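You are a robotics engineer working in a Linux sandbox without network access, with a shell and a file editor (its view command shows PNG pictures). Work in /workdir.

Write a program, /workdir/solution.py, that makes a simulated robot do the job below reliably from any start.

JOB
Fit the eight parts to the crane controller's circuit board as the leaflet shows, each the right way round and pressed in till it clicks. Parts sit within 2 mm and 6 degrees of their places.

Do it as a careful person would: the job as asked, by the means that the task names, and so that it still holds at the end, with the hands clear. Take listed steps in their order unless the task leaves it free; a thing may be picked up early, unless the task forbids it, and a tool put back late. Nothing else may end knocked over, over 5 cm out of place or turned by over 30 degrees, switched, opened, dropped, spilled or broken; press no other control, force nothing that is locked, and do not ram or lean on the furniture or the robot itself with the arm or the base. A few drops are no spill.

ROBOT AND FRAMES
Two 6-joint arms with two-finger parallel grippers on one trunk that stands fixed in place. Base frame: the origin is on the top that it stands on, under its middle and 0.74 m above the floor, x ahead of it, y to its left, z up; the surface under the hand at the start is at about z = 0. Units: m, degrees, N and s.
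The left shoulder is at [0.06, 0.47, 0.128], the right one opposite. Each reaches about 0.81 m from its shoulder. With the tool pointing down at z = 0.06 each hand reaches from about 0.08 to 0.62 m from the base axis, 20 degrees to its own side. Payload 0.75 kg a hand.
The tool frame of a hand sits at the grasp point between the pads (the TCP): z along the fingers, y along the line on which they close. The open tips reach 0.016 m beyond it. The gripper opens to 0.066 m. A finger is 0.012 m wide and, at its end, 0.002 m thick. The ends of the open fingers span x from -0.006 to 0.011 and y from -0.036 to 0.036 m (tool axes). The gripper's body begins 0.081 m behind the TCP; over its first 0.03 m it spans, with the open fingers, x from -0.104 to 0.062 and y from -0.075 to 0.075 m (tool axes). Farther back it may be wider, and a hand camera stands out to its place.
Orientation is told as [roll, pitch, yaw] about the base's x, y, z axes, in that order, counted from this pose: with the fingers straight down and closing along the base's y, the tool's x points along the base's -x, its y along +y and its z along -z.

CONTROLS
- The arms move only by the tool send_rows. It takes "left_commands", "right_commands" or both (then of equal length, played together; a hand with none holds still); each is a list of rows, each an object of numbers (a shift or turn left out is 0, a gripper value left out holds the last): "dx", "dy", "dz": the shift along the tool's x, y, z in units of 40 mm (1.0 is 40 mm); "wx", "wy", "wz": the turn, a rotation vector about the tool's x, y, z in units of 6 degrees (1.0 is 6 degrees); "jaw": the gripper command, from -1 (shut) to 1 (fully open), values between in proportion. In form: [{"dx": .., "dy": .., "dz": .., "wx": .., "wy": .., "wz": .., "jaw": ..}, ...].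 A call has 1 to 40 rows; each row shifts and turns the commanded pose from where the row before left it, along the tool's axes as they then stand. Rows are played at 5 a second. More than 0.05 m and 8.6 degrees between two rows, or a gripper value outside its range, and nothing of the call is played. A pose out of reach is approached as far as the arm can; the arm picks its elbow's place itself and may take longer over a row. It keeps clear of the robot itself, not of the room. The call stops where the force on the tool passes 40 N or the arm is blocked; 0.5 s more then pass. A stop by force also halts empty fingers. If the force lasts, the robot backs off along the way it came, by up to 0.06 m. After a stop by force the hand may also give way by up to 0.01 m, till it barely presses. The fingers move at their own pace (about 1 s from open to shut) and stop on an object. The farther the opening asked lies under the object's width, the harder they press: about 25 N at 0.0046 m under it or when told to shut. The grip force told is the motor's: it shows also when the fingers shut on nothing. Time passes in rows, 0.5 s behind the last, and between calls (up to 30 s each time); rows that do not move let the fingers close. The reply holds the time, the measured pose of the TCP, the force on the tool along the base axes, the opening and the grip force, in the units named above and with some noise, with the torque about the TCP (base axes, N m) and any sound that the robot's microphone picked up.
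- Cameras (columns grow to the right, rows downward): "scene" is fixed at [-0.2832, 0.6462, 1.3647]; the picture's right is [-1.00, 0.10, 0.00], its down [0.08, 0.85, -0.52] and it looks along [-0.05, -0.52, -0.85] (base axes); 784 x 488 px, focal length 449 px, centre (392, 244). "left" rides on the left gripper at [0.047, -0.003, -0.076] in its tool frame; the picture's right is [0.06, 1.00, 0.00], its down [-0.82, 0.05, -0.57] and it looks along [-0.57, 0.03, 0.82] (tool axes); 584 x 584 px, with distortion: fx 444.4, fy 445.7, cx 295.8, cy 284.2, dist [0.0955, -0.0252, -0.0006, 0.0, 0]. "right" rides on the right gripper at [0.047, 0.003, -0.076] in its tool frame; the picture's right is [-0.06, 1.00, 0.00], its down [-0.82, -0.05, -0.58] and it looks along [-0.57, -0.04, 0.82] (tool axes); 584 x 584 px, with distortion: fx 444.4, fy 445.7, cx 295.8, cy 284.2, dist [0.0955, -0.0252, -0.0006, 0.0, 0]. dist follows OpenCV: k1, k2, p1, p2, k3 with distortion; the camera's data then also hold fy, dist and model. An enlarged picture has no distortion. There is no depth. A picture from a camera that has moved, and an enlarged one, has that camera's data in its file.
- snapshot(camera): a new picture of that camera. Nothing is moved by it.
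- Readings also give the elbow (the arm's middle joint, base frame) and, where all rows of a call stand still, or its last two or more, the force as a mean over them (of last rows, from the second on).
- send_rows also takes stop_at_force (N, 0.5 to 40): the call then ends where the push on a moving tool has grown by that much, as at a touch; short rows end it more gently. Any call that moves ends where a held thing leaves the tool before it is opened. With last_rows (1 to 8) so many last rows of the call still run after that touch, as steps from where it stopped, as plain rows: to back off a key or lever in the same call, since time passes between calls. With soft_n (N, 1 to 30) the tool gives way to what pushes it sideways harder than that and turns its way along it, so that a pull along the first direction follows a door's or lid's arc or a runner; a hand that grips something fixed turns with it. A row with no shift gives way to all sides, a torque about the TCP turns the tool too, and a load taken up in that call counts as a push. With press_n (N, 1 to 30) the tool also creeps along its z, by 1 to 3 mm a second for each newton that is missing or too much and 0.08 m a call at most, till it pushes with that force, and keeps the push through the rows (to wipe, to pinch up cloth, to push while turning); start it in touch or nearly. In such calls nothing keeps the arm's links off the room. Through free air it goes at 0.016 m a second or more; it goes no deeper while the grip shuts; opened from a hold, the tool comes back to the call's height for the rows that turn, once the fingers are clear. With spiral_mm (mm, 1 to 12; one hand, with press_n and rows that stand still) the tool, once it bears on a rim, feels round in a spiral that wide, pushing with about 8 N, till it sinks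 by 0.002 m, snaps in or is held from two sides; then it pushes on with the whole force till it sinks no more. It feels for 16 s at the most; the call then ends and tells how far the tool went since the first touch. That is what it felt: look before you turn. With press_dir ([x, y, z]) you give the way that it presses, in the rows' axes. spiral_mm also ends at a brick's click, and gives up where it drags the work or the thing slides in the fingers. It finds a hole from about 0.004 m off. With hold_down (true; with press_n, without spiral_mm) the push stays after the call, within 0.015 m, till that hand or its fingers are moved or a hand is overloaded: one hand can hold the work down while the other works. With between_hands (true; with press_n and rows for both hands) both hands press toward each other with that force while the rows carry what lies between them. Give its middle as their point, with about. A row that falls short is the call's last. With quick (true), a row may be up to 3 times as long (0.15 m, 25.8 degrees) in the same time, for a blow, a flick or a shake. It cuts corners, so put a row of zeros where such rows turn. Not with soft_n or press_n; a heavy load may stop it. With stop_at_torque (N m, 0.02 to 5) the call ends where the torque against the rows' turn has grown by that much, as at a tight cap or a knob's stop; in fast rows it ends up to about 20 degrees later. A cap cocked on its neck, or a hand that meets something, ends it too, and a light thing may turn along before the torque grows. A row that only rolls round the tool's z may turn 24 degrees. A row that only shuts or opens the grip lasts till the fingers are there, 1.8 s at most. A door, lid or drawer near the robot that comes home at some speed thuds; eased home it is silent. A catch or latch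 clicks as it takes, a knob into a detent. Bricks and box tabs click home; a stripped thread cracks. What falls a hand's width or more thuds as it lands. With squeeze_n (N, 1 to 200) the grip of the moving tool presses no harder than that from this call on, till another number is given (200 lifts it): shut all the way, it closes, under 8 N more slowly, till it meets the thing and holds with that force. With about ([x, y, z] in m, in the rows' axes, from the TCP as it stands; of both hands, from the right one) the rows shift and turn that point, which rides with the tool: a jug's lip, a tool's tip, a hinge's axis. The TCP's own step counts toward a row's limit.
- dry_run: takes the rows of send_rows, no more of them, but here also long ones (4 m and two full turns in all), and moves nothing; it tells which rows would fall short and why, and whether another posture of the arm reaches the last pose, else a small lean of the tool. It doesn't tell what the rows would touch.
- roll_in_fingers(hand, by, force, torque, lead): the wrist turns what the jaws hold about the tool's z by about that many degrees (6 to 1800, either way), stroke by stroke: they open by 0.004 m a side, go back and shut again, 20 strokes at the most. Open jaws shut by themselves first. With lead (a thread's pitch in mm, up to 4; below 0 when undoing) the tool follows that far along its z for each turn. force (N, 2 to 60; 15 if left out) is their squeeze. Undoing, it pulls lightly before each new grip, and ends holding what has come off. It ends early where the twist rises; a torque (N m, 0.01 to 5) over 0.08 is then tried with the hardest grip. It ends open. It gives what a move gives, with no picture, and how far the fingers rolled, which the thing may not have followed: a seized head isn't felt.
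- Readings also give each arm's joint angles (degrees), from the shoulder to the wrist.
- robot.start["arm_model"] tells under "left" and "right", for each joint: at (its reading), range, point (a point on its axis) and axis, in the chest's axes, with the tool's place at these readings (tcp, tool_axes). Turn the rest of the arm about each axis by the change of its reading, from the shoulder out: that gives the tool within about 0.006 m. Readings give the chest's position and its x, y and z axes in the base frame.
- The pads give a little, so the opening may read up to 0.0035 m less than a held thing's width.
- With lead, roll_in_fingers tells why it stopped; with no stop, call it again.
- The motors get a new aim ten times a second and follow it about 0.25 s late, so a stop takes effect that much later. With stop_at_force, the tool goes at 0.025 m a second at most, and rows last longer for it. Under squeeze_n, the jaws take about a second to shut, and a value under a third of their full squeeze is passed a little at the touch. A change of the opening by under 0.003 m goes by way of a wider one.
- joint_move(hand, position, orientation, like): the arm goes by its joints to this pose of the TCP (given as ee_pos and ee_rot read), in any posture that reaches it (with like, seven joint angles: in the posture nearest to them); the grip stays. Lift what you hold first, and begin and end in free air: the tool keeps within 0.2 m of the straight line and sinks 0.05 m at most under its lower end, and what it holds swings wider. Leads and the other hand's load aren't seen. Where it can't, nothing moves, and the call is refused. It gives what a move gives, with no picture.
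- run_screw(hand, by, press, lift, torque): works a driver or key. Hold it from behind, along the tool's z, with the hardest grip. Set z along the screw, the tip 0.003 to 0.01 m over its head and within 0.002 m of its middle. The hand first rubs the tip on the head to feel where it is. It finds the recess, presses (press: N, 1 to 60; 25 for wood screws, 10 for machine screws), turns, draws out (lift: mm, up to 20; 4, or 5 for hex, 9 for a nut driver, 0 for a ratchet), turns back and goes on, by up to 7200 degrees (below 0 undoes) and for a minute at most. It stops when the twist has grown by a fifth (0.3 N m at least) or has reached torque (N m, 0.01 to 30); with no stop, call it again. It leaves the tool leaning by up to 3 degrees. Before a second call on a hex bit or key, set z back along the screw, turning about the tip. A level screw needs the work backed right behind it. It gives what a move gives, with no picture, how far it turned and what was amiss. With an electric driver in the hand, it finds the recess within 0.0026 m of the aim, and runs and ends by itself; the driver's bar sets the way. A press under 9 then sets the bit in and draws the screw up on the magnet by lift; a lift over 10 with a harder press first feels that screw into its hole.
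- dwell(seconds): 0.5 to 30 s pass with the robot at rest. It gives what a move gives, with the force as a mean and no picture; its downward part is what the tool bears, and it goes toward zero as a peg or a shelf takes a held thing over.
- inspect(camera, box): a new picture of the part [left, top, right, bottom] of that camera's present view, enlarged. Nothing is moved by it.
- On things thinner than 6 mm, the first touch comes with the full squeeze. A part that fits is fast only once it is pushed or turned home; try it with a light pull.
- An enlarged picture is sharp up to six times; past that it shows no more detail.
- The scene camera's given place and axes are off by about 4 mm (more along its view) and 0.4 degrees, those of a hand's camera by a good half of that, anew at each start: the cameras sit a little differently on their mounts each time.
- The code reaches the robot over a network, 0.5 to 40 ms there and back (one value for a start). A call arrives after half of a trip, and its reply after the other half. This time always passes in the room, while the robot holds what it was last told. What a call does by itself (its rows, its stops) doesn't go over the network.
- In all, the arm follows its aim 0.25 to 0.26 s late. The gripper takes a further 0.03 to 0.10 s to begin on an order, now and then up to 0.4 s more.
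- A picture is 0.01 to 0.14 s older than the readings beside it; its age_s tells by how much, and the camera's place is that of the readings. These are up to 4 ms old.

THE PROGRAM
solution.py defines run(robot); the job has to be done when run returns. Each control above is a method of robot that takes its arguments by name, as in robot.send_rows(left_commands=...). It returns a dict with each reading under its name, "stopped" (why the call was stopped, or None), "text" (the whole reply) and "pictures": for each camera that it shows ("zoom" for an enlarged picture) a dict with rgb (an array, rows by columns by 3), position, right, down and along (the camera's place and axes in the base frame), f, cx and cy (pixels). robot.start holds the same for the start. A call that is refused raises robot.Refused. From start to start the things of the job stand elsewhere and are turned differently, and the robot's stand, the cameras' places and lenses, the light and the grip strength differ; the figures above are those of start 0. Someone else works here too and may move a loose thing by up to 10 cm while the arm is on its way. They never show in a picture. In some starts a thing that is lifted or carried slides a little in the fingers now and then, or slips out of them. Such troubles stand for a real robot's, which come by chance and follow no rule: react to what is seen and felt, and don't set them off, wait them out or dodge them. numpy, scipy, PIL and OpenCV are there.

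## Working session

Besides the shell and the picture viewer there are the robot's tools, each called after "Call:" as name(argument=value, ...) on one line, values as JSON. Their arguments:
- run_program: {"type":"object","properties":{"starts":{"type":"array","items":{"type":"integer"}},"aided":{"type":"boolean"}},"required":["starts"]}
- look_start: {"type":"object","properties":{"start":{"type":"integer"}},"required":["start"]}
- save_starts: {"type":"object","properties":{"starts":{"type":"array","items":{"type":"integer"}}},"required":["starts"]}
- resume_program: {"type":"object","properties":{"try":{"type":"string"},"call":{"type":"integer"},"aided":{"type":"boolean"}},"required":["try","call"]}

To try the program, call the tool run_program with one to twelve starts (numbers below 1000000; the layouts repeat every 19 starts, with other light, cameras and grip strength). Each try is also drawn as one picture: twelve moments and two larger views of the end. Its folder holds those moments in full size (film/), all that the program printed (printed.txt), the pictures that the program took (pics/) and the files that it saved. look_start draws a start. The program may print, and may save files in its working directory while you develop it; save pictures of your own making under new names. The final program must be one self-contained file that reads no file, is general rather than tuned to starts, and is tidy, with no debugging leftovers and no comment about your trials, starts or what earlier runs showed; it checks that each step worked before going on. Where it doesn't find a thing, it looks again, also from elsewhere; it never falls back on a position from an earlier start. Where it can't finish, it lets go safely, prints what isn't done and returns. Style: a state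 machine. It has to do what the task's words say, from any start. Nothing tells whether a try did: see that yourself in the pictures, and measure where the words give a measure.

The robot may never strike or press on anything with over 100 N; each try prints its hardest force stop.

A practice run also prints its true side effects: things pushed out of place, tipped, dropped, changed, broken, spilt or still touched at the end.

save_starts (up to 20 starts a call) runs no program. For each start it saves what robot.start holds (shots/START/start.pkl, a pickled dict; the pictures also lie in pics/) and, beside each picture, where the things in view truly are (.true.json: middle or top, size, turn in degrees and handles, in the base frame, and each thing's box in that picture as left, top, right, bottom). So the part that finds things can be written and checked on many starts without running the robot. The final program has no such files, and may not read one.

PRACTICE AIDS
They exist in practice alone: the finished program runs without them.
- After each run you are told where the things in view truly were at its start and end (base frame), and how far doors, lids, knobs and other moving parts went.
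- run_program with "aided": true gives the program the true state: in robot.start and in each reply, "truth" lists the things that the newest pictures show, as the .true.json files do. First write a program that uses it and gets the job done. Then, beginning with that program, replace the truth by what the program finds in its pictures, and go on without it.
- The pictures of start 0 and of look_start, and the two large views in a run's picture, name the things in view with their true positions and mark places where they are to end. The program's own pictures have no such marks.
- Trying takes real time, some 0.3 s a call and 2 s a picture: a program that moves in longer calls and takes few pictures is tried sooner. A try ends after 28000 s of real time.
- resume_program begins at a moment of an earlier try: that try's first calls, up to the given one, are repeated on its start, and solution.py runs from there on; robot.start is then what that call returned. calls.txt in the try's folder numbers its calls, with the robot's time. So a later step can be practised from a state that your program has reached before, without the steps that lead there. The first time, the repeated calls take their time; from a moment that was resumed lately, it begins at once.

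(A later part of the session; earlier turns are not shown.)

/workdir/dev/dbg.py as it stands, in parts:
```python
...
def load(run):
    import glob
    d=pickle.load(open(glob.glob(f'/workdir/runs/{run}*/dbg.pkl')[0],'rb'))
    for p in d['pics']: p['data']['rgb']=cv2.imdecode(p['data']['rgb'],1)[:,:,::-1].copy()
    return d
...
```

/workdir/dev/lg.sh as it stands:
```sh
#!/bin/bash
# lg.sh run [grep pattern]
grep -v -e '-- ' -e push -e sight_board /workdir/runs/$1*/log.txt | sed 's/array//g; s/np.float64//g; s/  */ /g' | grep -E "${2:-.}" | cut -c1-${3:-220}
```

Call:
run_program(starts=[0,1,3,6,7,8,9,14,17,18], aided=true)

```text
start 0: the program ran to its end; ended at 858 s after 519 calls; force stops 0; side effects: none; picture: runs/016_start0/film.png
truly, at the start (base frame, m): processor module middle [0.288, 0.1, 0.022], turned -180.0 degrees; display module middle [0.395, -0.012, 0.024], turned -148.0 degrees; motor driver middle [0.201, 0.185, 0.026], turned -158.0 degrees; motor driver middle [0.391, 0.252, 0.012], turned -38.0 degrees; relay middle [0.139, -0.167, 0.009], turned 41.0 degrees; terminal plug middle [0.397, -0.217, 0.025], turned -90.0 degrees; cartridge fuse middle [0.337, -0.178, 0.025], turned -172.0 degrees; speed knob middle [0.464, -0.07, 0.008], turned -21.0 degrees; controller circuit board middle [0.288, -0.035, 0.028], turned -90.0 degrees; circuit kit board middle [0.3, -0.035, 0.009], turned -90.0 degrees; circuit leaflet middle [0.571, -0.05, 0.133], turned -91.0 degrees; teal club t-shirt middle [0.401, 0.381, 0.038], its own corners (two of the hem, then the upper outer ends) [[0.319, 0.394, 0.002], [0.411, 0.408, 0.002], [0.42, 0.281, 0.001], [0.345, 0.457, 0.002]], the middle of its top edge [0.491, 0.322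, 0.001], 16% lying open; teal club t-shirt middle [0.404, -0.506, 0.035], its own corners (two of the hem, then the upper outer ends) [[0.431, -0.55, 0.001], [0.393, -0.51, 0.001], [0.429, -0.396, 0.001], [0.438, -0.477, 0.001]], the middle of its top edge [0.423, -0.483, 0.066], 16% lying open
truly, at the end (base frame, m): processor module middle [0.263, 0.019, 0.033], turned -90.0 degrees; display module middle [0.317, 0.02, 0.035], turned -90.0 degrees; motor driver middle [0.316, -0.035, 0.037], turned -90.0 degrees; motor driver middle [0.262, -0.035, 0.037], turned -90.0 degrees; relay middle [0.154, -0.12, 0.009], turned 148.0 degrees; terminal plug middle [0.397, -0.217, 0.025], turned -90.0 degrees; cartridge fuse middle [0.337, -0.178, 0.025], turned -172.0 degrees; speed knob middle [0.464, -0.07, 0.008], turned -21.0 degrees; teal club t-shirt middle [0.401, 0.381, 0.038], its own corners (two of the hem, then the upper outer ends) [[0.319, 0.394, 0.002], [0.411, 0.408, 0.002], [0.42, 0.281, 0.001], [0.345, 0.457, 0.002]], the middle of its top edge [0.491, 0.322, 0.001], 16% lying open; teal club t-shirt middle [0.404, -0.506, 0.035], its own corners (two of the hem, then the upper outer ends) [[0.431, -0.55, 0.001], [0.393, -0.51, 0.001], [0.429, -0.396, 0.001], [0.438, -0.477, 0.001]], the middle of its top edge [0.423, -0.483, 0.066], 16% lying open; folded club t-shirt middle [0.09, -0.713, 0.031], turned -89.0 degrees; folded club t-shirt middle [0.099, -0.708, 0.01], turned -91.0 degrees; controller circuit board middle [0.288, -0.035, 0.028], turned -90.0 degrees
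Not fitted: relay, terminal plug, cartridge fuse, speed knob

start 1: the program did not end by itself; ended at 145 s after 68 calls; force stops 0; side effects: none; picture: runs/016_start1/film.png
truly, at the start (base frame, m): processor module middle [0.36, 0.0, 0.008], turned -68.0 degrees; display module middle [0.034, 0.169, 0.01], turned 38.0 degrees; motor driver middle [0.154, 0.241, 0.012], turned -169.0 degrees; motor driver middle [0.213, 0.213, 0.026], turned 122.0 degrees; relay middle [0.301, -0.215, 0.027], turned 177.0 degrees; terminal plug middle [0.264, -0.197, 0.025], turned 52.0 degrees; speed knob middle [0.337, -0.077, 0.01], turned -85.0 degrees; controller circuit board middle [0.188, -0.035, 0.028], turned -90.0 degrees; circuit leaflet middle [0.479, -0.036, 0.133], turned -91.0 degrees; circuit kit board middle [0.2, -0.035, 0.009], turned -90.0 degrees; teal club t-shirt middle [0.301, 0.381, 0.038], its own corners (two of the hem, then the upper outer ends) [[0.219, 0.394, 0.002], [0.311, 0.408, 0.002], [0.32, 0.281, 0.001], [0.245, 0.457, 0.002]], the middle of its top edge [0.391, 0.322, 0.001], 16% lying open
truly, at the end (base frame, m): display module middle [0.034, 0.169, 0.01], turned 38.0 degrees; motor driver middle [0.154, 0.241, 0.012], turned -169.0 degrees; motor driver middle [0.213, 0.213, 0.026], turned 122.0 degrees; relay middle [0.301, -0.215, 0.027], turned 177.0 degrees; terminal plug middle [0.264, -0.197, 0.025], turned 52.0 degrees; cartridge fuse middle [0.145, 0.114, 0.025], turned -106.0 degrees; controller circuit board middle [0.188, -0.035, 0.028], turned -90.0 degrees; circuit kit board middle [0.2, -0.035, 0.009], turned -90.0 degrees; teal club t-shirt middle [0.304, -0.506, 0.035], its own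 corners (two of the hem, then the upper outer ends) [[0.331, -0.55, 0.001], [0.293, -0.51, 0.001], [0.329, -0.396, 0.001], [0.338, -0.477, 0.001]], the middle of its top edge [0.323, -0.483, 0.066], 16% lying open; teal club t-shirt middle [0.301, 0.381, 0.038], its own corners (two of the hem, then the upper outer ends) [[0.219, 0.394, 0.002], [0.311, 0.408, 0.002], [0.32, 0.281, 0.001], [0.245, 0.457, 0.002]], the middle of its top edge [0.391, 0.322, 0.001], 16% lying open; circuit leaflet middle [0.479, -0.036, 0.133], turned -91.0 degrees; folded club t-shirt middle [-0.01, -0.713, 0.031], turned -89.0 degrees; folded club t-shirt middle [-0.001, -0.708, 0.01], turned -91.0 degrees

start 3: the program did not end by itself; ended at 95 s after 50 calls; force stops 0; side effects: none; picture: runs/016_start3/film.png
truly, at the start (base frame, m): processor module middle [0.406, 0.067, 0.022], turned -21.0 degrees; display module middle [0.415, 0.234, 0.011], turned 117.0 degrees; motor driver middle [0.4, 0.018, 0.026], turned -177.0 degrees; motor driver middle [0.467, -0.122, 0.011], turned 67.0 degrees; relay middle [0.359, -0.221, 0.027], turned 156.0 degrees; terminal plug middle [0.253, -0.347, 0.011], turned -109.0 degrees; cartridge fuse middle [0.165, -0.218, 0.011], turned 87.0 degrees; speed knob middle [0.194, -0.334, 0.008], turned 61.0 degrees; controller circuit board middle [0.288, -0.035, 0.028], turned -90.0 degrees; circuit kit board middle [0.3, -0.035, 0.009], turned -90.0 degrees; circuit leaflet middle [0.576, -0.045, 0.133], turned -90.0 degrees; teal club t-shirt middle [0.404, -0.506, 0.035], its own corners (two of the hem, then the upper outer ends) [[0.431, -0.55, 0.001], [0.393, -0.51, 0.001], [0.429, -0.396, 0.001], [0.438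, -0.477, 0.001]], the middle of its top edge [0.423, -0.483, 0.066], 16% lying open; teal club t-shirt middle [0.401, 0.381, 0.038], its own corners (two of the hem, then the upper outer ends) [[0.319, 0.394, 0.002], [0.411, 0.408, 0.002], [0.42, 0.281, 0.001], [0.345, 0.457, 0.002]], the middle of its top edge [0.491, 0.322, 0.001], 16% lying open
truly, at the end (base frame, m): processor module middle [0.406, 0.067, 0.022], turned -21.0 degrees; display module middle [0.415, 0.234, 0.011], turned 117.0 degrees; motor driver middle [0.4, 0.018, 0.026], turned -177.0 degrees; motor driver middle [0.467, -0.122, 0.011], turned 67.0 degrees; relay middle [0.359, -0.221, 0.027], turned 156.0 degrees; terminal plug middle [0.253, -0.347, 0.011], turned -109.0 degrees; cartridge fuse middle [0.083, -0.25, 0.011], turned 86.0 degrees; speed knob middle [0.194, -0.334, 0.008], turned 61.0 degrees; controller circuit board middle [0.288, -0.035, 0.028], turned -90.0 degrees; circuit kit board middle [0.3, -0.035, 0.009], turned -90.0 degrees; teal club t-shirt middle [0.404, -0.506, 0.035], its own corners (two of the hem, then the upper outer ends) [[0.431, -0.55, 0.001], [0.393, -0.51, 0.001], [0.429, -0.396, 0.001], [0.438, -0.477, 0.001]], the middle of its top edge [0.423, -0.483, 0.066], 16% lying open; teal club t-shirt middle [0.401, 0.381, 0.038], its own corners (two of the hem, then the upper outer ends) [[0.319, 0.394, 0.002], [0.411, 0.408, 0.002], [0.42, 0.281, 0.001], [0.345, 0.457, 0.002]], the middle of its top edge [0.491, 0.322, 0.001], 16% lying open; circuit leaflet middle [0.576, -0.045, 0.133], turned -90.0 degrees
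Setback: the left arm fell short

start 6: the program ran to its end; ended at 690 s after 454 calls; force stops 0; side effects: none; picture: runs/016_start6/film.png
truly, at the start (base frame, m): processor module middle [0.251, 0.184, 0.009], turned -47.0 degrees; display module middle [0.178, 0.091, 0.024], turned 31.0 degrees; motor driver middle [0.193, -0.084, 0.026], turned 26.0 degrees; motor driver middle [0.414, 0.105, 0.026], turned 33.0 degrees; terminal plug middle [0.263, -0.353, 0.011], turned -158.0 degrees; cartridge fuse middle [0.271, 0.037, 0.025], turned 75.0 degrees; speed knob middle [0.195, 0.032, 0.021], turned -173.0 degrees; controller circuit board middle [0.288, -0.085, 0.028], turned -90.0 degrees; circuit leaflet middle [0.552, -0.039, 0.133], turned -90.0 degrees; circuit kit board middle [0.3, -0.085, 0.009], turned -90.0 degrees; teal club t-shirt middle [0.401, 0.331, 0.038], its own corners (two of the hem, then the upper outer ends) [[0.319, 0.344, 0.002], [0.411, 0.358, 0.002], [0.42, 0.231, 0.001], [0.345, 0.407, 0.002]], the middle of its top edge [0.491, 0.272, 0.001], 16% lying open; teal club t-shirt middle [0.404, -0.556, 0.035], its own corners (two of the hem, then the upper outer ends) [[0.431, -0.6, 0.001], [0.393, -0.56, 0.001], [0.429, -0.446, 0.001], [0.438, -0.527, 0.001]], the middle of its top edge [0.423, -0.533, 0.066], 16% lying open
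truly, at the end (base frame, m): processor module middle [0.262, -0.029, 0.033], turned -90.0 degrees; motor driver middle [0.316, -0.084, 0.037], turned -90.0 degrees; relay middle [0.316, -0.122, 0.039], turned -90.0 degrees; terminal plug middle [0.316, -0.156, 0.036], turned -90.0 degrees; speed knob middle [0.262, -0.122, 0.04], turned 149.0 degrees; teal club t-shirt middle [0.401, 0.331, 0.038], its own corners (two of the hem, then the upper outer ends) [[0.319, 0.344, 0.002], [0.411, 0.358, 0.002], [0.42, 0.231, 0.001], [0.345, 0.407, 0.002]], the middle of its top edge [0.491, 0.272, 0.001], 16% lying open; teal club t-shirt middle [0.404, -0.556, 0.035], its own corners (two of the hem, then the upper outer ends) [[0.431, -0.6, 0.001], [0.393, -0.56, 0.001], [0.429, -0.446, 0.001], [0.438, -0.527, 0.001]], the middle of its top edge [0.423, -0.533, 0.066], 16% lying open; controller circuit board middle [0.288, -0.084, 0.028], turned -90.0 degrees; circuit kit board middle [0.3, -0.085, 0.009], turned -90.0 degrees; folded club t-shirt middle [0.09, -0.763, 0.031], turned -89.0 degrees; folded club t-shirt middle [0.099, -0.758, 0.01], turned -91.0 degrees
truly, parts that move: brown carton back bottom flap turns from 90 (shut) to 0 (open) degrees: 0 at the start, 0 to 0 on the way, 0 at the end; brown carton back wall turns from 90 (shut) to 0 (open) degrees: 178 at the start, 178 to 178 on the way, 178 at the end
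Setback: the display module is not gripped as meant

start 7: the program did not end by itself; ended at 173 s after 82 calls; force stops 0; side effects: none; picture: runs/016_start7/film.png
truly, at the start (base frame, m): processor module middle [0.143, 0.05, 0.022], turned -21.0 degrees; display module middle [0.192, 0.227, 0.01], turned -37.0 degrees; motor driver middle [0.353, 0.198, 0.011], turned -154.0 degrees; motor driver middle [0.359, 0.017, 0.011], turned 146.0 degrees; terminal plug middle [0.086, -0.085, 0.025], turned 60.0 degrees; cartridge fuse middle [0.15, -0.212, 0.025], turned 95.0 degrees; controller circuit board middle [0.188, -0.085, 0.028], turned -90.0 degrees; circuit kit board middle [0.2, -0.085, 0.009], turned -90.0 degrees; circuit leaflet middle [0.478, -0.111, 0.133], turned -90.0 degrees; teal club t-shirt middle [0.304, -0.556, 0.035], its own corners (two of the hem, then the upper outer ends) [[0.331, -0.6, 0.001], [0.293, -0.56, 0.001], [0.329, -0.446, 0.001], [0.338, -0.527, 0.001]], the middle of its top edge [0.323, -0.533, 0.066], 16% lying open; teal club t-shirt middle [0.301, 0.331, 0.038], its own corners (two of the hem, then the upper outer ends) [[0.219, 0.344, 0.002], [0.311, 0.358, 0.002], [0.32, 0.231, 0.001], [0.245, 0.407, 0.002]], the middle of its top edge [0.391, 0.272, 0.001], 16% lying open
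truly, at the end (base frame, m): processor module middle [0.143, 0.05, 0.022], turned -21.0 degrees; display module middle [0.192, 0.227, 0.01], turned -37.0 degrees; motor driver middle [0.353, 0.198, 0.011], turned -154.0 degrees; terminal plug middle [0.086, -0.085, 0.025], turned 60.0 degrees; cartridge fuse middle [0.15, -0.212, 0.025], turned 95.0 degrees; teal club t-shirt middle [0.301, 0.331, 0.038], its own corners (two of the hem, then the upper outer ends) [[0.219, 0.344, 0.002], [0.311, 0.358, 0.002], [0.32, 0.231, 0.001], [0.245, 0.407, 0.002]], the middle of its top edge [0.391, 0.272, 0.001], 16% lying open; teal club t-shirt middle [0.304, -0.556, 0.035], its own corners (two of the hem, then the upper outer ends) [[0.331, -0.6, 0.001], [0.293, -0.56, 0.001], [0.329, -0.446, 0.001], [0.338, -0.527, 0.001]], the middle of its top edge [0.323, -0.533, 0.066], 16% lying open; controller circuit board middle [0.188, -0.085, 0.028], turned -90.0 degrees; circuit kit board middle [0.2, -0.085, 0.009], turned -90.0 degrees; circuit leaflet middle [0.478, -0.111, 0.133], turned -90.0 degrees; crane kit board middle [0.265, 0.275, -0.313], turned -90.0 degrees
truly, parts that move: brown carton back bottom flap turns from 90 (shut) to 0 (open) degrees: 0 at the start, 0 to 0 on the way, 0 at the end

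start 8: the program did not end by itself; ended at 173 s after 74 calls; force stops 0; side effects: none; picture: runs/016_start8/film.png
truly, at the start (base frame, m): processor module middle [0.314, 0.128, 0.022], turned 71.0 degrees; display module middle [0.128, 0.251, 0.01], turned 65.0 degrees; motor driver middle [0.094, 0.065, 0.026], turned -151.0 degrees; motor driver middle [0.355, 0.22, 0.012], turned -92.0 degrees; relay middle [0.037, 0.116, 0.009], turned 24.0 degrees; terminal plug middle [0.306, -0.184, 0.025], turned -39.0 degrees; controller circuit board middle [0.188, -0.035, 0.028], turned -90.0 degrees; circuit leaflet middle [0.481, -0.056, 0.133], turned -90.0 degrees; circuit kit board middle [0.2, -0.035, 0.009], turned -90.0 degrees; teal club t-shirt middle [0.301, 0.381, 0.038], its own corners (two of the hem, then the upper outer ends) [[0.219, 0.394, 0.002], [0.311, 0.408, 0.002], [0.32, 0.281, 0.001], [0.245, 0.457, 0.002]], the middle of its top edge [0.391, 0.322, 0.001], 16% lying open
truly, at the end (base frame, m): processor module middle [0.314, 0.128, 0.022], turned 71.0 degrees; display module middle [0.128, 0.251, 0.01], turned 65.0 degrees; motor driver middle [0.094, 0.065, 0.026], turned -151.0 degrees; motor driver middle [0.355, 0.22, 0.012], turned -92.0 degrees; relay middle [0.037, 0.116, 0.009], turned 24.0 degrees; terminal plug middle [0.306, -0.184, 0.025], turned -39.0 degrees; cartridge fuse middle [0.201, -0.16, 0.025], turned 69.0 degrees; circuit kit board middle [0.2, -0.035, 0.009], turned -90.0 degrees; controller circuit board middle [0.188, -0.035, 0.028], turned -90.0 degrees; circuit leaflet middle [0.481, -0.056, 0.133], turned -90.0 degrees; teal club t-shirt middle [0.301, 0.381, 0.038],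 its own corners (two of the hem, then the upper outer ends) [[0.219, 0.394, 0.002], [0.311, 0.408, 0.002], [0.32, 0.281, 0.001], [0.245, 0.457, 0.002]], the middle of its top edge [0.391, 0.322, 0.001], 16% lying open; teal club t-shirt middle [0.304, -0.507, 0.035], its own corners (two of the hem, then the upper outer ends) [[0.33, -0.55, 0.001], [0.293, -0.51, 0.001], [0.329, -0.397, 0.001], [0.338, -0.477, 0.001]], the middle of its top edge [0.323, -0.483, 0.066], 16% lying open
Setback: the right arm fell short

start 9: the program did not end by itself; ended at 404 s after 251 calls; force stops 0; side effects: none; picture: runs/016_start9/film.png
truly, at the start (base frame, m): processor module middle [0.413, -0.017, 0.022], turned -66.0 degrees; display module middle [0.145, -0.117, 0.017], turned -165.0 degrees; motor driver middle [0.157, 0.149, 0.012], turned 130.0 degrees; motor driver middle [0.387, -0.106, 0.026], turned 128.0 degrees; relay middle [0.196, -0.164, 0.027], turned -79.0 degrees; terminal plug middle [0.187, -0.017, 0.025], turned -175.0 degrees; speed knob middle [0.332, -0.3, 0.008], turned -127.0 degrees; controller circuit board middle [0.288, -0.035, 0.028], turned -90.0 degrees; circuit kit board middle [0.3, -0.035, 0.009], turned -90.0 degrees; circuit leaflet middle [0.568, -0.059, 0.133], turned -93.0 degrees; teal club t-shirt middle [0.404, -0.506, 0.035], its own corners (two of the hem, then the upper outer ends) [[0.431, -0.55, 0.001], [0.393, -0.51, 0.001], [0.429, -0.396, 0.001], [0.438, -0.477, 0.001]], the middle of its top edge [0.423, -0.483, 0.066], 16% lying open; teal club t-shirt middle [0.401, 0.381, 0.038], its own corners (two of the hem, then the upper outer ends) [[0.319, 0.394, 0.002], [0.411, 0.408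, 0.002], [0.42, 0.281, 0.001], [0.345, 0.457, 0.002]], the middle of its top edge [0.491, 0.322, 0.001], 16% lying open
truly, at the end (base frame, m): processor module middle [0.262, 0.021, 0.033], turned -90.0 degrees; display module middle [0.316, 0.02, 0.035], turned -90.0 degrees; motor driver middle [0.262, -0.034, 0.037], turned -90.0 degrees; motor driver middle [0.316, -0.034, 0.037], turned -90.0 degrees; relay middle [0.223, -0.232, 0.027], turned -41.0 degrees; terminal plug middle [0.187, -0.017, 0.025], turned -175.0 degrees; cartridge fuse middle [0.225, -0.304, 0.006], turned 112.0 degrees; teal club t-shirt middle [0.401, 0.381, 0.038], its own corners (two of the hem, then the upper outer ends) [[0.319, 0.394, 0.002], [0.411, 0.408, 0.002], [0.42, 0.281, 0.001], [0.345, 0.457, 0.002]], the middle of its top edge [0.491, 0.322, 0.001], 16% lying open; controller circuit board middle [0.288, -0.034, 0.028], turned -90.0 degrees; circuit kit board middle [0.3, -0.035, 0.009], turned -90.0 degrees; circuit leaflet middle [0.568, -0.059, 0.133], turned -93.0 degrees; teal club t-shirt middle [0.404, -0.506, 0.035], its own corners (two of the hem, then the upper outer ends) [[0.431, -0.55, 0.001], [0.393, -0.51, 0.001], [0.429, -0.396, 0.001], [0.438, -0.477, 0.001]], the middle of its top edge [0.423, -0.483, 0.066], 16% lying open
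Setback: the relay is not where it was

start 14: the program did not end by itself; ended at 112 s after 57 calls; force stops 0; side effects: none; picture: runs/016_start14/film.png
truly, at the start (base frame, m): processor module middle [0.161, 0.128, 0.013], turned 89.0 degrees; display module middle [0.464, 0.075, 0.018], turned -171.0 degrees; motor driver middle [0.207, 0.267, 0.011], turned -176.0 degrees; motor driver middle [0.441, 0.178, 0.012], turned -108.0 degrees; relay middle [0.132, -0.282, 0.014], turned 23.0 degrees; terminal plug middle [0.197, -0.132, 0.025], turned -84.0 degrees; cartridge fuse middle [0.247, -0.302, 0.011], turned -17.0 degrees; speed knob middle [0.364, -0.181, 0.021], turned -41.0 degrees; controller circuit board middle [0.288, -0.035, 0.028], turned -90.0 degrees; circuit kit board middle [0.3, -0.035, 0.009], turned -90.0 degrees; circuit leaflet middle [0.573, -0.027, 0.133], turned -88.0 degrees; teal club t-shirt middle [0.404, -0.507, 0.035], its own corners (two of the hem, then the upper outer ends) [[0.43, -0.55, 0.001], [0.393, -0.51, 0.001], [0.429, -0.397, 0.001], [0.438, -0.477, 0.001]], the middle of its top edge [0.423, -0.483, 0.066], 16% lying open; teal club t-shirt middle [0.401, 0.381, 0.038], its own corners (two of the hem, then the upper outer ends) [[0.319, 0.394, 0.002], [0.411, 0.408, 0.002], [0.42, 0.281, 0.001], [0.345, 0.457, 0.002]], the middle of its top edge [0.491, 0.322, 0.001], 16% lying open
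truly, at the end (base frame, m): processor module middle [0.161, 0.128, 0.013], turned 89.0 degrees; display module middle [0.464, 0.075, 0.018], turned -171.0 degrees; motor driver middle [0.207, 0.267, 0.011], turned -176.0 degrees; motor driver middle [0.441, 0.178, 0.012], turned -108.0 degrees; terminal plug middle [0.197, -0.132, 0.025], turned -84.0 degrees; cartridge fuse middle [0.247, -0.302, 0.011], turned -17.0 degrees; speed knob middle [0.364, -0.181, 0.021], turned -41.0 degrees; teal club t-shirt middle [0.404, -0.507, 0.035], its own corners (two of the hem, then the upper outer ends) [[0.43, -0.55, 0.001], [0.393, -0.51, 0.001], [0.429, -0.397, 0.001], [0.438, -0.477, 0.001]], the middle of its top edge [0.423, -0.483, 0.066], 16% lying open; teal club t-shirt middle [0.401, 0.381, 0.038], its own corners (two of the hem, then the upper outer ends) [[0.319, 0.394, 0.002], [0.411, 0.408, 0.002], [0.42, 0.281, 0.001], [0.345, 0.457, 0.002]], the middle of its top edge [0.491, 0.322, 0.001], 16% lying open; controller circuit board middle [0.288, -0.035, 0.028], turned -90.0 degrees; circuit kit board middle [0.3, -0.035, 0.009], turned -90.0 degrees; folded club t-shirt middle [0.098, -0.708, 0.01], turned -91.0 degrees; folded club t-shirt middle [0.09, -0.713, 0.031], turned -89.0 degrees

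start 17: the program did not end by itself; ended at 153 s after 72 calls; force stops 0; side effects: none; picture: runs/016_start17/film.png
truly, at the start (base frame, m): processor module middle [0.435, 0.055, 0.014], turned -107.0 degrees; display module middle [0.397, 0.227, 0.011], turned -75.0 degrees; motor driver middle [0.132, 0.162, 0.012], turned -171.0 degrees; motor driver middle [0.303, 0.188, 0.026], turned -131.0 degrees; relay middle [0.2, -0.065, 0.027], turned 68.0 degrees; terminal plug middle [0.2, -0.01, 0.025], turned -94.0 degrees; cartridge fuse middle [0.369, -0.181, 0.025], turned 130.0 degrees; speed knob middle [0.356, -0.268, 0.021], turned 132.0 degrees; controller circuit board middle [0.288, -0.035, 0.028], turned -90.0 degrees; circuit kit board middle [0.3, -0.035, 0.009], turned -90.0 degrees; circuit leaflet middle [0.58, 0.008, 0.133], turned -89.0 degrees; teal club t-shirt middle [0.401, 0.381, 0.038], its own corners (two of the hem, then the upper outer ends) [[0.319, 0.394, 0.002], [0.411, 0.408, 0.002], [0.42, 0.281, 0.001], [0.345, 0.457, 0.002]], the middle of its top edge [0.491, 0.322, 0.001], 16% lying open; teal club t-shirt middle [0.404, -0.506, 0.035], its own corners (two of the hem, then the upper outer ends) [[0.431, -0.55, 0.001], [0.393, -0.51, 0.001], [0.429, -0.396, 0.001], [0.438, -0.477, 0.001]], the middle of its top edge [0.423, -0.483, 0.066], 16% lying open
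truly, at the end (base frame, m): processor module middle [0.435, 0.055, 0.014], turned -107.0 degrees; display module middle [0.397, 0.227, 0.011], turned -75.0 degrees; motor driver middle [0.132, 0.162, 0.012], turned -171.0 degrees; motor driver middle [0.303, 0.188, 0.026], turned -131.0 degrees; relay middle [0.2, -0.065, 0.027], turned 68.0 degrees; terminal plug middle [0.2, -0.01, 0.025], turned -94.0 degrees; teal club t-shirt middle [0.401, 0.381, 0.038], its own corners (two of the hem, then the upper outer ends) [[0.319, 0.394, 0.002], [0.411, 0.408, 0.002], [0.42, 0.281, 0.001], [0.345, 0.457, 0.002]], the middle of its top edge [0.491, 0.322, 0.001], 16% lying open; circuit leaflet middle [0.58, 0.008, 0.133], turned -89.0 degrees; circuit kit board middle [0.3, -0.035, 0.009], turned -90.0 degrees; controller circuit board middle [0.288, -0.035, 0.028], turned -90.0 degrees; teal club t-shirt middle [0.404, -0.506, 0.035], its own corners (two of the hem, then the upper outer ends) [[0.431, -0.55, 0.001], [0.393, -0.51, 0.001], [0.429, -0.396, 0.001], [0.438, -0.477, 0.001]], the middle of its top edge [0.423, -0.483, 0.066], 16% lying open; folded club t-shirt middle [0.09, -0.713, 0.031], turned -89.0 degrees; folded club t-shirt middle [0.099, -0.708, 0.01], turned -91.0 degrees

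start 18: the program did not end by itself; ended at 135 s after 66 calls; force stops 0; side effects: none; picture: runs/016_start18/film.png
truly, at the start (base frame, m): processor module middle [0.429, -0.089, 0.014], turned 70.0 degrees; display module middle [0.265, 0.161, 0.024], turned 177.0 degrees; motor driver middle [0.303, 0.202, 0.026], turned 60.0 degrees; motor driver middle [0.458, 0.079, 0.011], turned -168.0 degrees; relay middle [0.138, -0.254, 0.014], turned 57.0 degrees; terminal plug middle [0.268, -0.156, 0.025], turned -179.0 degrees; cartridge fuse middle [0.21, 0.122, 0.025], turned -47.0 degrees; speed knob middle [0.14, -0.179, 0.008], turned 8.0 degrees; controller circuit board middle [0.288, -0.035, 0.028], turned -90.0 degrees; circuit kit board middle [0.3, -0.035, 0.009], turned -90.0 degrees; teal club t-shirt middle [0.401, 0.381, 0.038], its own corners (two of the hem, then the upper outer ends) [[0.319, 0.394, 0.002], [0.411, 0.408, 0.002], [0.42, 0.281, 0.001], [0.345, 0.457, 0.002]], the middle of its top edge [0.491, 0.322, 0.001], 16% lying open; circuit leaflet middle [0.578, -0.105, 0.133], turned -91.0 degrees; teal club t-shirt middle [0.404, -0.506, 0.035], its own corners (two of the hem, then the upper outer ends) [[0.431, -0.55, 0.001], [0.393, -0.51, 0.001], [0.429, -0.396, 0.001], [0.438, -0.477, 0.001]], the middle of its top edge [0.423, -0.483, 0.066], 16% lying open
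truly, at the end (base frame, m): processor module middle [0.429, -0.089, 0.014], turned 70.0 degrees; display module middle [0.265, 0.161, 0.024], turned 177.0 degrees; motor driver middle [0.303, 0.202, 0.026], turned 60.0 degrees; motor driver middle [0.458, 0.079, 0.011], turned -168.0 degrees; relay middle [0.138, -0.254, 0.014], turned 57.0 degrees; terminal plug middle [0.268, -0.156, 0.025], turned -179.0 degrees; cartridge fuse middle [0.21, 0.122, 0.025], turned -47.0 degrees; speed knob middle [0.14, -0.179, 0.008], turned 8.0 degrees; controller circuit board middle [0.288, -0.035, 0.028], turned -90.0 degrees; circuit kit board middle [0.3, -0.035, 0.009], turned -90.0 degrees; teal club t-shirt middle [0.401, 0.381, 0.038], its own corners (two of the hem, then the upper outer ends) [[0.319, 0.394, 0.002], [0.411, 0.408, 0.002], [0.42, 0.281, 0.001], [0.345, 0.457, 0.002]], the middle of its top edge [0.491, 0.322, 0.001], 16% lying open; teal club t-shirt middle [0.404, -0.506, 0.035], its own corners (two of the hem, then the upper outer ends) [[0.431, -0.55, 0.001], [0.393, -0.51, 0.001], [0.429, -0.396, 0.001], [0.438, -0.477, 0.001]], the middle of its top edge [0.423, -0.483, 0.066], 16% lying open; folded club t-shirt middle [0.09, -0.713, 0.031], turned -89.0 degrees; folded club t-shirt middle [0.099, -0.708, 0.01], turned -91.0 degrees; circuit leaflet middle [0.578, -0.105, 0.133], turned -91.0 degrees
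```

```bash
cd /workdir; ls runs/016_start1; cat runs/016_start1/printed.txt | tail -5; tail -3 runs/016_start1/log.txt | cut -c1-200; cat /sys/fs/cgroup/memory.events /sys/fs/cgroup/memory.max /sys/fs/cgroup/memory.peak 2>/dev/null; free -m; dmesg 2>/dev/null | tail -5
```

```text
calls.txt
film
film.png
log.txt
pics
printed.txt
solution.py
[63 131s] seen [('proces', 405, 152, 0.67)] (array([357.,  -1.,   8.]), -68, 180, 'low 0.2') TRUE ('proces', array([360.,   0.,   8.]), -68.0, 180)
[63 131s] -- take_stock
[63 131s] -- examine
               total        used        free      shared  buff/cache   available
Mem:            3984         347        3524          13         332        3637
Swap:              0           0           0
```

```bash
cd /workdir && dev/lg.sh 016_start0 | sed -n '1,14p;/plan relay/,$p' | head -90
```

```text
[21 39s] right 7 [ 0.05 0.27 -0.26 1.52 -1.32 3.64 0.22 -0.12 0. 0. 0. -0.96 -0.22 0.07 0.11] [0.87 0.84 0.85] [290.85 -30.71 24.6 ]
[34 69s] left 4 [ 1.09 0.3 0.09 -4.24 -1.65 1.69 0.13 -0.2 -0.02 -0.09 -1.33 -0.81 -0.05 0. -0.05] [0.83 0.84 0.89] [294.5 -31.19 24.6 ]
[51 91s] candidates yellow [472. -68.] 0.59 green [ 405. -212.] 0.53 red [398. 258.] 0.51 red [200. 190.] 0.26 blue [308. 108.] 0.23 orange [ 142. -160.] 0.23 rose [ 340. -175.] 0.14 black [405. -20.] 0.13 green [252. -5
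[55 99s] seen [('relay', 287, 64, 0.79), ('speed ', 31, 34, 0.34)] (([ 146., -164., 7.]), -41, 90, 'low -0.8') TRUE ('relay', ([ 139., -167., 9.]), 41.0, 90)
[59 114s] seen [('motor ', -19, 2, 0.16), ('cartri', 280, 189, 0.89)] (([ 344., -174., 24.]), 8, 0, 'low 13.0') TRUE ('cartri', ([ 337., -178., 25.]), -172.0, 0)
[63 125s] seen [('termin', 293, 164, 0.73)] (([ 404., -214., 24.]), -90, 0, 'low 13.2') TRUE ('termin', ([ 397., -217., 25.]), -90.0, 0)
[67 134s] seen [('displa', 559, 28, 0.84)] (([402., -9., 23.]), -148, 0, 'low 12.6') TRUE ('displa', ([395., -12., 24.]), -148.0, 0)
[71 142s] seen [('speed ', 226, 129, 0.72)] (([471., -66., 7.]), -171, 180, 'low -0.3') TRUE ('speed ', ([464., -70., 8.]), -21.0, 180)
[76 156s] seen [('proces', 493, 286, 0.68)] (([293., 104., 20.]), 180, 0, 'low 11.9') TRUE ('proces', ([288., 100., 22.]), -180.0, 0)
[80 163s] seen [('motor ', 388, 35, 0.74)] (([206., 189., 23.]), -158, 0, 'low 11.4') TRUE ('motor ', ([201., 185., 26.]), -158.0, 0)
[84 172s] seen [('motor ', 293, 175, 0.79)] (([397., 256., 10.]), -38, 180, 'low -2.3') TRUE ('motor ', ([391., 252., 12.]), -38.0, 180)
[84 172s] plan processor module left fits width 26 41 slant 0 0
[86 177s] relocated 0.87 504.22 [-0.33 0.72 0.1 1.19 0.54 -1.19]
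[88 179s] reach [ 1.3 -0.07 0.08] [-0.2 -0.9 3.2]
[266 411s] plan relay right down at [ 135. -121. 1.] rest 0 width 21 36 slant 22 54
[269 438s] relocated 0.82 110.28 [ 0.33 0.95 -0.04 -1.12 0.55 0.37]
[270 439s] reach [-0.45 0.3 0.02] [-0.6 1.3 3.4]
[271 440s] gripped 20.10 21
[273 442s] held 0.90 116.75 [-0.27 -2.54 -0.16 -0.72 0.2 1.1 ]
[275 449s] down [ 0.21 -0.45 -0.17 -0.4 -0.39 4.58] [-2.9 -4.3 14.9]
[282 457s] seen [('relay', 240, 58, 0.71)] (([ 155., -111., 8.]), -124, 90, 'low -0.1') TRUE ('relay', ([ 149., -114., 9.]), 170.0, 90)
[282 457s] plan relay right down at [ 135. -121. 1.] rest 0 width 21 29 slant 22 54
[284 463s] relocated 0.82 139.37 [ 0.55 -0.96 -0.2 0.26 0.55 0.67]
[287 467s] reach [ 0.35 -0.85 -0.72] [1.6 1.2 3. ]
[288 468s] gripped 19.70 21
[290 469s] held 0.87 136.75 [ 0.34 -2.61 -0.36 -0.32 0.08 1.27]
[292 475s] down [ 0.39 -0.27 -0. 0.41 -0.49 4.54] [-3.2 -5.6 14.7]
[299 484s] seen [('relay', 256, 78, 0.66)] (([ 159., -110., 8.]), -117, 90, 'low -0.3') TRUE ('relay', ([ 152., -113., 9.]), 160.0, 90)
[299 484s] plan relay right down at [147. -60. 8.] rest 89 width 21 36 slant 0 0
[301 495s] relocated 0.84 258.95 [-0.22 0.09 -0.23 -0.73 0.3 0.21]
[304 499s] reach [-0.14 0.47 -0.02] [0.1 0.6 4. ]
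[305 500s] gripped 20.10 21
[307 502s] held 0.88 219.89 [ 0.04 1.27 -0.13 -0.61 0.21 1.14]
[309 508s] down [-0.01 0.06 0.15 1.07 -0.73 3.65] [ 0.6 1.8 11.9]
[316 515s] seen [('relay', 273, 60, 0.79)] (([140., -73., 8.]), 58, 90, 'low -0.5') TRUE ('relay', ([134., -77., 9.]), 67.0, 90)
[316 515s] plan relay right down at [135. -99. 1.] rest 0 width 21 36 slant 22 54
[318 522s] relocated 0.82 104.83 [-0.99 0.85 0.08 0.53 -1.19 0.67]
[322 526s] reach [ 1.22 0.1 -0.25] [-0.7 0.2 3. ]
[323 528s] gripped 19.90 21
[325 529s] held 0.92 126.86 [-0.26 -2.25 -0.2 -0.68 0.17 1.16]
[327 537s] down [ 0.36 -0.51 -0.48 0.62 -1.03 4.48] [-2.3 -5.1 15. ]
[334 546s] seen [('relay', 262, 58, 0.66)] (([159., -94., 8.]), -94, 89, 'low -0.8') TRUE ('relay', ([152., -97., 9.]), 162.0, 90)
[334 546s] plan relay right down at [147. -60. 8.] rest 89 width 21 36 slant 1 0
[336 556s] relocated 0.79 256.87 [ 0.27 -0.65 -1.47 -0.71 0.01 -0.87]
[338 559s] reach [0.07 0.83 0.96] [0.1 2.2 3. ]
[339 560s] gripped 19.90 21
[341 561s] held 0.84 200.26 [-0.61 0.8 0.21 -0.39 0.11 0.02]
[343 568s] down [ 0.1 0.06 0.07 0.85 -0.58 3.69] [ 0.4 1.5 13.2]
[350 575s] seen [('relay', 269, 64, 0.79)] (([139., -73., 8.]), 61, 90, 'low -0.5') TRUE ('relay', ([134., -77., 9.]), 67.0, 90)
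[350 575s] plan relay right down at [135. -99. 1.] rest 0 width 21 36 slant 22 54
[352 581s] relocated 0.85 136.09 [-1.06 0.87 0. 0.81 -1.33 0.72]
[358 589s] reach [ 1.99 -0.77 -0.4 ] [0.4 0.8 3.7]
[360 591s] reach [-1.24 -0.09 0.35] [ 0.7 -0.3 3.8]
[361 592s] gripped 20.20 21
[363 594s] held 0.92 135.14 [-0.3 -2. -0.24 -0.59 0.15 1.33]
[365 603s] down [ 0.45 -0.6 -0.14 0.21 -1.33 4.4 ] [-2.7 -5.1 15.8]
[372 611s] seen [('relay', 247, 87, 0.68)] (([155., -90., 8.]), -128, 90, 'low -0.3') TRUE ('relay', ([149., -94., 9.]), 150.0, 90)
[372 611s] plan relay right down at [ 135. -121. 1.] rest 0 width 21 36 slant 22 54
[374 616s] relocated 0.83 111.47 [-0.16 -1.18 -0.01 0.24 0.44 0.77]
[375 618s] reach [ 0. -1.13 -0.05] [0.6 0.7 3.4]
[376 619s] gripped 19.90 21
[378 620s] held 0.87 113.41 [ 0.03 -2.92 -0.42 -0.82 0.12 1.14]
[380 626s] down [ 0.43 -0.53 -0.24 0.12 -1.15 4.56] [-4.3 -6.7 17.8]
[387 634s] seen [('relay', 238, 73, 0.68)] (([ 160., -115., 8.]), -100, 90, 'low -0.0') TRUE ('relay', ([ 154., -119., 9.]), 177.0, 90)
[387 634s] plan relay right down at [147. -60. 9.] rest 89 width 21 36 slant 8 6
[389 646s] relocated 0.72 206.67 [ 0.52 -0.36 -0.38 -0.57 -0.46 0.39]
[391 648s] reach [-1.2 1.44 0.37] [-0.1 1.4 2.4]
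[393 651s] reach [0.39 0.98 0.2 ] [0.9 1. 3.2]
[394 652s] gripped 19.80 21
[396 654s] held 0.88 225.35 [-0.63 1.16 0.99 -0.88 -0.09 1.66]
[398 660s] down [ 0.1 0.01 -0.06 -0.25 -1.9 3.11] [ 0.9 2.1 12.1]
[405 667s] seen [('relay', 269, 59, 0.79)] (([139., -74., 8.]), 60, 90, 'low -0.7') TRUE ('relay', ([133., -78., 9.]), 67.0, 90)
[405 667s] plan relay right down at [135. -99. 1.] rest 0 width 21 36 slant 22 54
[407 674s] relocated 0.84 136.61 [-0.77 0.75 0.09 0.56 -1.08 0.75]
[413 682s] reach [ 1.33 0.82 -0.04] [ 0.3 -1.7 2.3]
[415 684s] reach [-1.09 0.08 -0.38] [ 0.5 -1.7 3.2]
[416 685s] gripped 19.80 21
[418 687s] held 0.91 123.94 [-0.26 -2.36 -0.23 -0.3 0.16 1.1 ]
[420 695s] down [ 0.42 -0.55 -0.44 0.11 -2.08 4.43] [-3.6 -6.2 16.6]
[427 703s] seen [('relay', 258, 79, 0.66)] (([159., -94., 8.]), -116, 90, 'low -0.6') TRUE ('relay', ([153., -97., 9.]), 160.0, 90)
[427 703s] plan relay right down at [147. -60. 8.] rest 89 width 21 36 slant 0 0
[429 714s] relocated 0.80 253.78 [ 0.35 -0.56 -0.62 -0.96 -0.19 -0.48]
[433 719s] reach [-2.32 0.65 1.67] [0.4 1.9 3.1]
[435 722s] reach [-1.03 -0.6 -0.14] [0.1 1.5 3.7]
[436 723s] gripped 19.90 21
[438 724s] held 0.86 218.92 [-0.08 0.61 0.26 -0.08 0.13 0.15]
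[440 730s] down [ 0.06 0.08 -0.02 -0.97 -0.96 3.61] [ 1. 1.3 14.3]
[447 738s] seen [('relay', 278, 64, 0.8)] (([138., -73., 8.]), 58, 90, 'low -0.6') TRUE ('relay', ([132., -77., 9.]), 67.0, 90)
[447 738s] plan relay right down at [135. -99. 1.] rest 0 width 21 36 slant 22 54
[449 744s] relocated 0.83 108.07 [-1. 0.73 0.08 0.92 -1.18 0.65]
```

```bash
cd /workdir && for s in 0 1 3 6 7 8 9 14 17 18; do echo -n "$s: "; grep sight_board runs/016_start$s/log.txt | awk '{printf "%s/%s ",$4,$5}'; echo; done; grep -B4 -A3 TROUBLE runs/016_start3/log.txt runs/016_start8/log.txt -h| cut -c1-150;  dev/lg.sh 016_start6 | grep -B8 -A12 TROUBLE; grep -h checked runs/016*/log.txt | sed 's/array//g; s/  */ /g'
```

```text
0: 0.42/2029 0.14/1572 0.20/1024 0.45/1714 0.54/2033 0.43/1814 0.47/1661 0.53/1608 0.45/1766 0.52/1761 0.53/2075 0.41/1856 0.57/1701 0.54/1649 0.40/1759 0.47/1698 
1: 0.54/1582 0.50/1724 0.38/1727 0.44/1635 0.53/1630 0.44/1634 0.50/1687 0.50/1850 0.50/1994 0.57/1660 0.55/1662 0.49/1720 0.52/1674 
3: 0.48/2026 0.61/2012 0.51/1867 0.52/1745 0.57/1690 0.52/1839 0.54/1740 0.55/2000 0.46/1851 
6: 0.46/1761 0.56/1751 0.50/1848 0.53/1726 0.55/1670 0.51/1806 0.56/1766 0.49/1871 0.37/1684 0.48/1602 0.54/1598 0.48/1820 0.52/1734 
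7: 0.61/1914 0.60/1716 0.49/1764 0.55/1654 0.63/1646 0.54/1728 0.57/1682 0.54/1864 0.56/1941 0.49/1749 0.53/1652 0.48/1724 0.46/1609 
8: 0.59/1756 0.56/1684 0.46/1741 0.55/1664 0.62/1638 0.53/1663 0.55/1668 0.46/1842 0.45/1992 0.55/1693 0.50/1651 0.44/1737 0.47/1646 
9: 0.43/2053 0.54/2040 0.44/1847 0.46/1708 0.52/1716 0.48/1816 0.51/1747 0.56/1953 0.46/1839 0.58/1696 0.60/1632 0.50/1730 0.55/1663 
14: 0.47/2063 0.56/1770 0.46/1808 0.51/1681 0.57/1655 0.50/1762 0.56/1770 0.58/2074 0.46/1815 0.59/1629 0.58/1551 0.52/1763 0.57/1687 
17: 0.45/2038 0.54/1750 0.48/1785 0.51/1647 0.56/1587 0.50/1752 0.54/1742 0.52/2015 0.43/1833 0.55/1437 0.56/1690 0.44/1796 0.49/1676 
18: 0.49/2069 0.59/1743 0.51/1789 0.53/1671 0.60/1713 0.54/1794 0.56/1755 0.57/2076 0.46/1835 0.58/1691 0.58/1639 0.48/1752 0.54/1697 
[15 27s] sight_board 0.54 1740
[15 27s] right 7 [-0.01  0.61 -0.35 -3.69 -1.29 -1.25 -0.07 -0.36 -0.   -0.    0.   -0.59  0.09  0.09  0.23] [0.82 0.8  0.78] [302.52 -42.16  24.6 ]
[18 34s] sight_board 0.55 2000
[20 39s] sight_board 0.46 1851
[21 44s] TROUBLE the left arm fell short
[21 44s] -- recover
[21 44s] -- survey
[38 65s] candidates orange [ 365. -220.] 0.76 red [ 472. -120.] 0.50 red [398.  20.] 0.46 green [ 255. -348.] 0.44 blue [398.  72.] 0.37 black [415. 2
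--
[28 54s] -- survey
[45 79s] candidates orange [ 28. 115.] 0.57 green [ 305. -180.] 0.48 red [95. 70.] 0.38 rose [340. 222.] 0.34 blue [305. 118.] 0.31 red [ 198. -165.] 
[45 79s] -- take_stock
[45 79s] -- examine
[50 105s] TROUBLE the right arm fell short
[50 105s] -- recover
[50 105s] -- take_stock
[50 105s] -- examine
[109 193s] pressed True [ 0.33 -0.41 -0.09 0.04 0.02 -0.03]
[113 197s] board 0.52 1307 [ 0.01 -0.1 -0.07 0.31 -0.34 -0.01]
[113 197s] checked proce 0.76 [-0.17 -0.04 -0.14 -0.02 0.03 0.3 ] True ('proces', ([262., -31., 33.]), -90.0, 0)
[113 197s] plan display module right fits width 16 31 slant 0 0
[116 207s] relocated 0.95 549.15 [-0.06 0.08 -0. -0.36 -1.21 -0.59]
[124 218s] reach [ 1.88 -1.02 -2.52] [0.8 3.4 3.5]
[132 228s] reach [-0.05 1.23 2.02] [1.3 6.7 2.7]
[133 229s] gripped 25.20 16
[135 231s] TROUBLE the display module is not gripped as meant
[138 240s] down [ 0.05 -0.03 -0.31 1.31 0.78 3.93] [-0.1 -0.1 7.8]
[145 249s] seen [('displa', 558, 34, 0.85)] (([131., -19., 10.]), 179, 0, 'low -0.4') TRUE ('displa', ([133., -17., 10.]), 179.0, 0)
[145 249s] plan display module right fits width 16 31 slant 0 0
[147 257s] relocated 0.94 560.00 [-0.1 -0.11 -0. 0.97 0.37 0. ]
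[148 258s] reach [ 0.12 1.32 -1.24] [0.3 2. 2.7]
[149 259s] gripped 15.40 16
[151 261s] held 0.92 353.78 [-0. -0.45 0.69 -0.15 0.19 0.26]
[153 267s] hover [ 0.14 0.07 -0.22 0.68 0.73 0.72]
[154 267s] held 0.80 291.26 [-0.05 0.56 -0.12 0.28 -0.01 0.08]
[154 267s] board 0.46 237 [ 0.07 -0.07 0.14 0.27 -0.47 0.12]
[156 270s] dipped [ 0.31 0.1 -0.35 -1.5 -0.42 6.41] [ 2.5 5.1 12. ] None
[163 274s] held 0.73 279.13 [-0.01 1.06 -0.07 0.35 -0.02 -0.15]
[115 208s] checked proce 0.76 [-0.23 -0.05 -0.16 0. -0.61 1.13] True ('proces', ([262., 20., 34.]), -90.0, 1)
[129 223s] checked proce 0.79 [-0.53 0.16 -0.11 -0.01 -0.56 0.22] True ('proces', ([262., 19., 33.]), -90.0, 0)
[162 263s] checked displ 0.65 [-0.99 0.42 -0.39 0.11 -0.05 -0.82] True ('displa', ([316., 20., 35.]), -90.0, 0)
[203 314s] checked motor 0.53 [0.44 0.22 0.18 0.04 0.1 0.47] True ('motor ', ([316., -35., 37.]), -90.0, 0)
[266 411s] checked motor 0.54 [-0.01 1.58 -0.32 -0.34 0.16 0.73] True ('motor ', ([262., -35., 37.]), -90.0, 0)
[113 197s] checked proce 0.76 [-0.17 -0.04 -0.14 -0.02 0.03 0.3 ] True ('proces', ([262., -31., 33.]), -90.0, 0)
[167 278s] checked displ 0.79 [-0.33 -0.54 -0.45 0.24 0.24 -0.39] True ('displa', ([316., -30., 35.]), -90.0, 0)
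[190 306s] checked motor 0.58 [ 0.23 -0.07 0.16 0.05 -0.01 0.22] True ('motor ', ([316., -85., 37.]), -90.0, 0)
[236 380s] checked motor 0.61 [ 0.22 -0.25 -0.35 0.04 -0.01 0.25] True ('motor ', ([262., -84., 37.]), -91.0, 0)
[370 589s] checked relay 0.78 [ 0.24 -0.43 0.03 -0.34 0.22 0.57] True ('relay', ([ 316., -123., 39.]), -90.0, 1)
[399 621s] checked termi 0.58 [-0.6 -0. 0.29 -0.15 -0.15 0.08] True ('termin', ([ 316., -156., 36.]), -90.0, 1)
[427 656s] checked cartr 0.60 [-0.17 2.96 0.47 -0.98 -0.14 -0.35] True ('cartri', ([ 262., -156., 36.]), 91.0, 0)
[453 685s] checked speed 0.61 [-0.08 0.69 -0.54 0.19 -0.06 0.06] True ('speed ', ([ 262., -122., 40.]), 149.0, 0)
[111 199s] checked proce 0.79 [-0.52 -0.2 -0.13 0.01 0.1 -0.04] True ('proces', ([262., 21., 33.]), -90.0, 0)
[180 302s] checked displ 0.72 [-1.1 -0.15 -0.47 0.06 -0.61 -0.72] True ('displa', ([316., 20., 35.]), -90.0, 0)
[207 337s] checked motor 0.57 [ 0.2 -0.07 -0.03 0.12 -0.05 0.35] True ('motor ', ([316., -35., 37.]), -90.0, 0)
[237 379s] checked motor 0.56 [-0.04 0.59 -0.36 -0.33 -0.04 -0.27] True ('motor ', ([262., -34., 37.]), -90.0, 0)
```

```bash
cd /workdir && sed -n 19,23p runs/016_start3/calls.txt | cut -c1-400; sed -n 48,52p runs/016_start8/calls.txt | cut -c1-400; python - <<'E'
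import pickle,numpy as np,glob
np.set_printoptions(precision=1,suppress=True,linewidth=200)
for r in glob.glob('/workdir/runs/01[346]_*/dbg.pkl'):
    for m in pickle.load(open(r,'rb'))['moves']:
        k=[k for k in m['r'] if 'reach' in k or 'short' in k]
        if k or (np.abs(m['cmd']-m['q']).max()>5 and m['n']<40): print(r[14:26],m['call'],m['side'],m['cmd'],m['q'],m['n'],[m['r'][x] for x in k])
E
```

```text
19 39.3 s send_rows
20 39.3 s snapshot
21 44.1 s send_rows
22 48.6 s send_rows
23 48.7 s snapshot
48 95.6 s send_rows
49 104.1 s send_rows
50 104.8 s send_rows
51 113.4 s send_rows
52 122.0 s send_rows
013_start23/ 54 right [  37.   -26.2  147.1   14.3   70.5 -129.1] [ 48.  -26.7 146.8  10.7  70.  -82.8] 24 ["row 20 (row 20: the arm would meet the robot's body; short by 0.004 m and 8.0 degrees)"]
014_start31/ 48 right [ 37.9 -26.  149.3   7.9  60.   51.4] [ 39.9 -24.1 148.1   6.6  60.8  60.1] 12 ["row 11 (row 11: the arm would meet the robot's body; short by 0.003 m and 6.0 degrees)"]
013_start25/ 48 right [ 42.6 -30.6 146.3   2.3  74.    3.1] [ 81.2 -17.9 146.2 -15.8  69.1 118.1] 13 ["row 3 (row 3: the arm would meet the robot's body; short by 0.007 m and 7.0 degrees)"]
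013_start25/ 50 right [ 41.9 -21.1 149.2   2.2  61.4   2.4] [ 81.2 -17.9 146.2 -15.8  69.1 118.1] 11 ["row 1 (row 1: the arm would meet the robot's body; short by 0.006 m and 8.0 degrees)"]
014_start26/ 44 right [116.7 -19.2 147.3 -19.6  70.6 142.4] [113.7 -22.9 142.3 -16.4  79.8 119.3] 18 ["row 15 (row 15: the arm would meet the robot's body; short by 0.008 m and 4.0 degrees)"]
014_start26/ 48 right [  40.9  -22.4  149.2    9.5   63.8 -148. ] [ 48.4 -19.4 146.1   6.2  65.2 -74. ] 36 ["row 28 (row 28: the arm would meet the robot's body; short by 0.002 m and 8.0 degrees)"]
```

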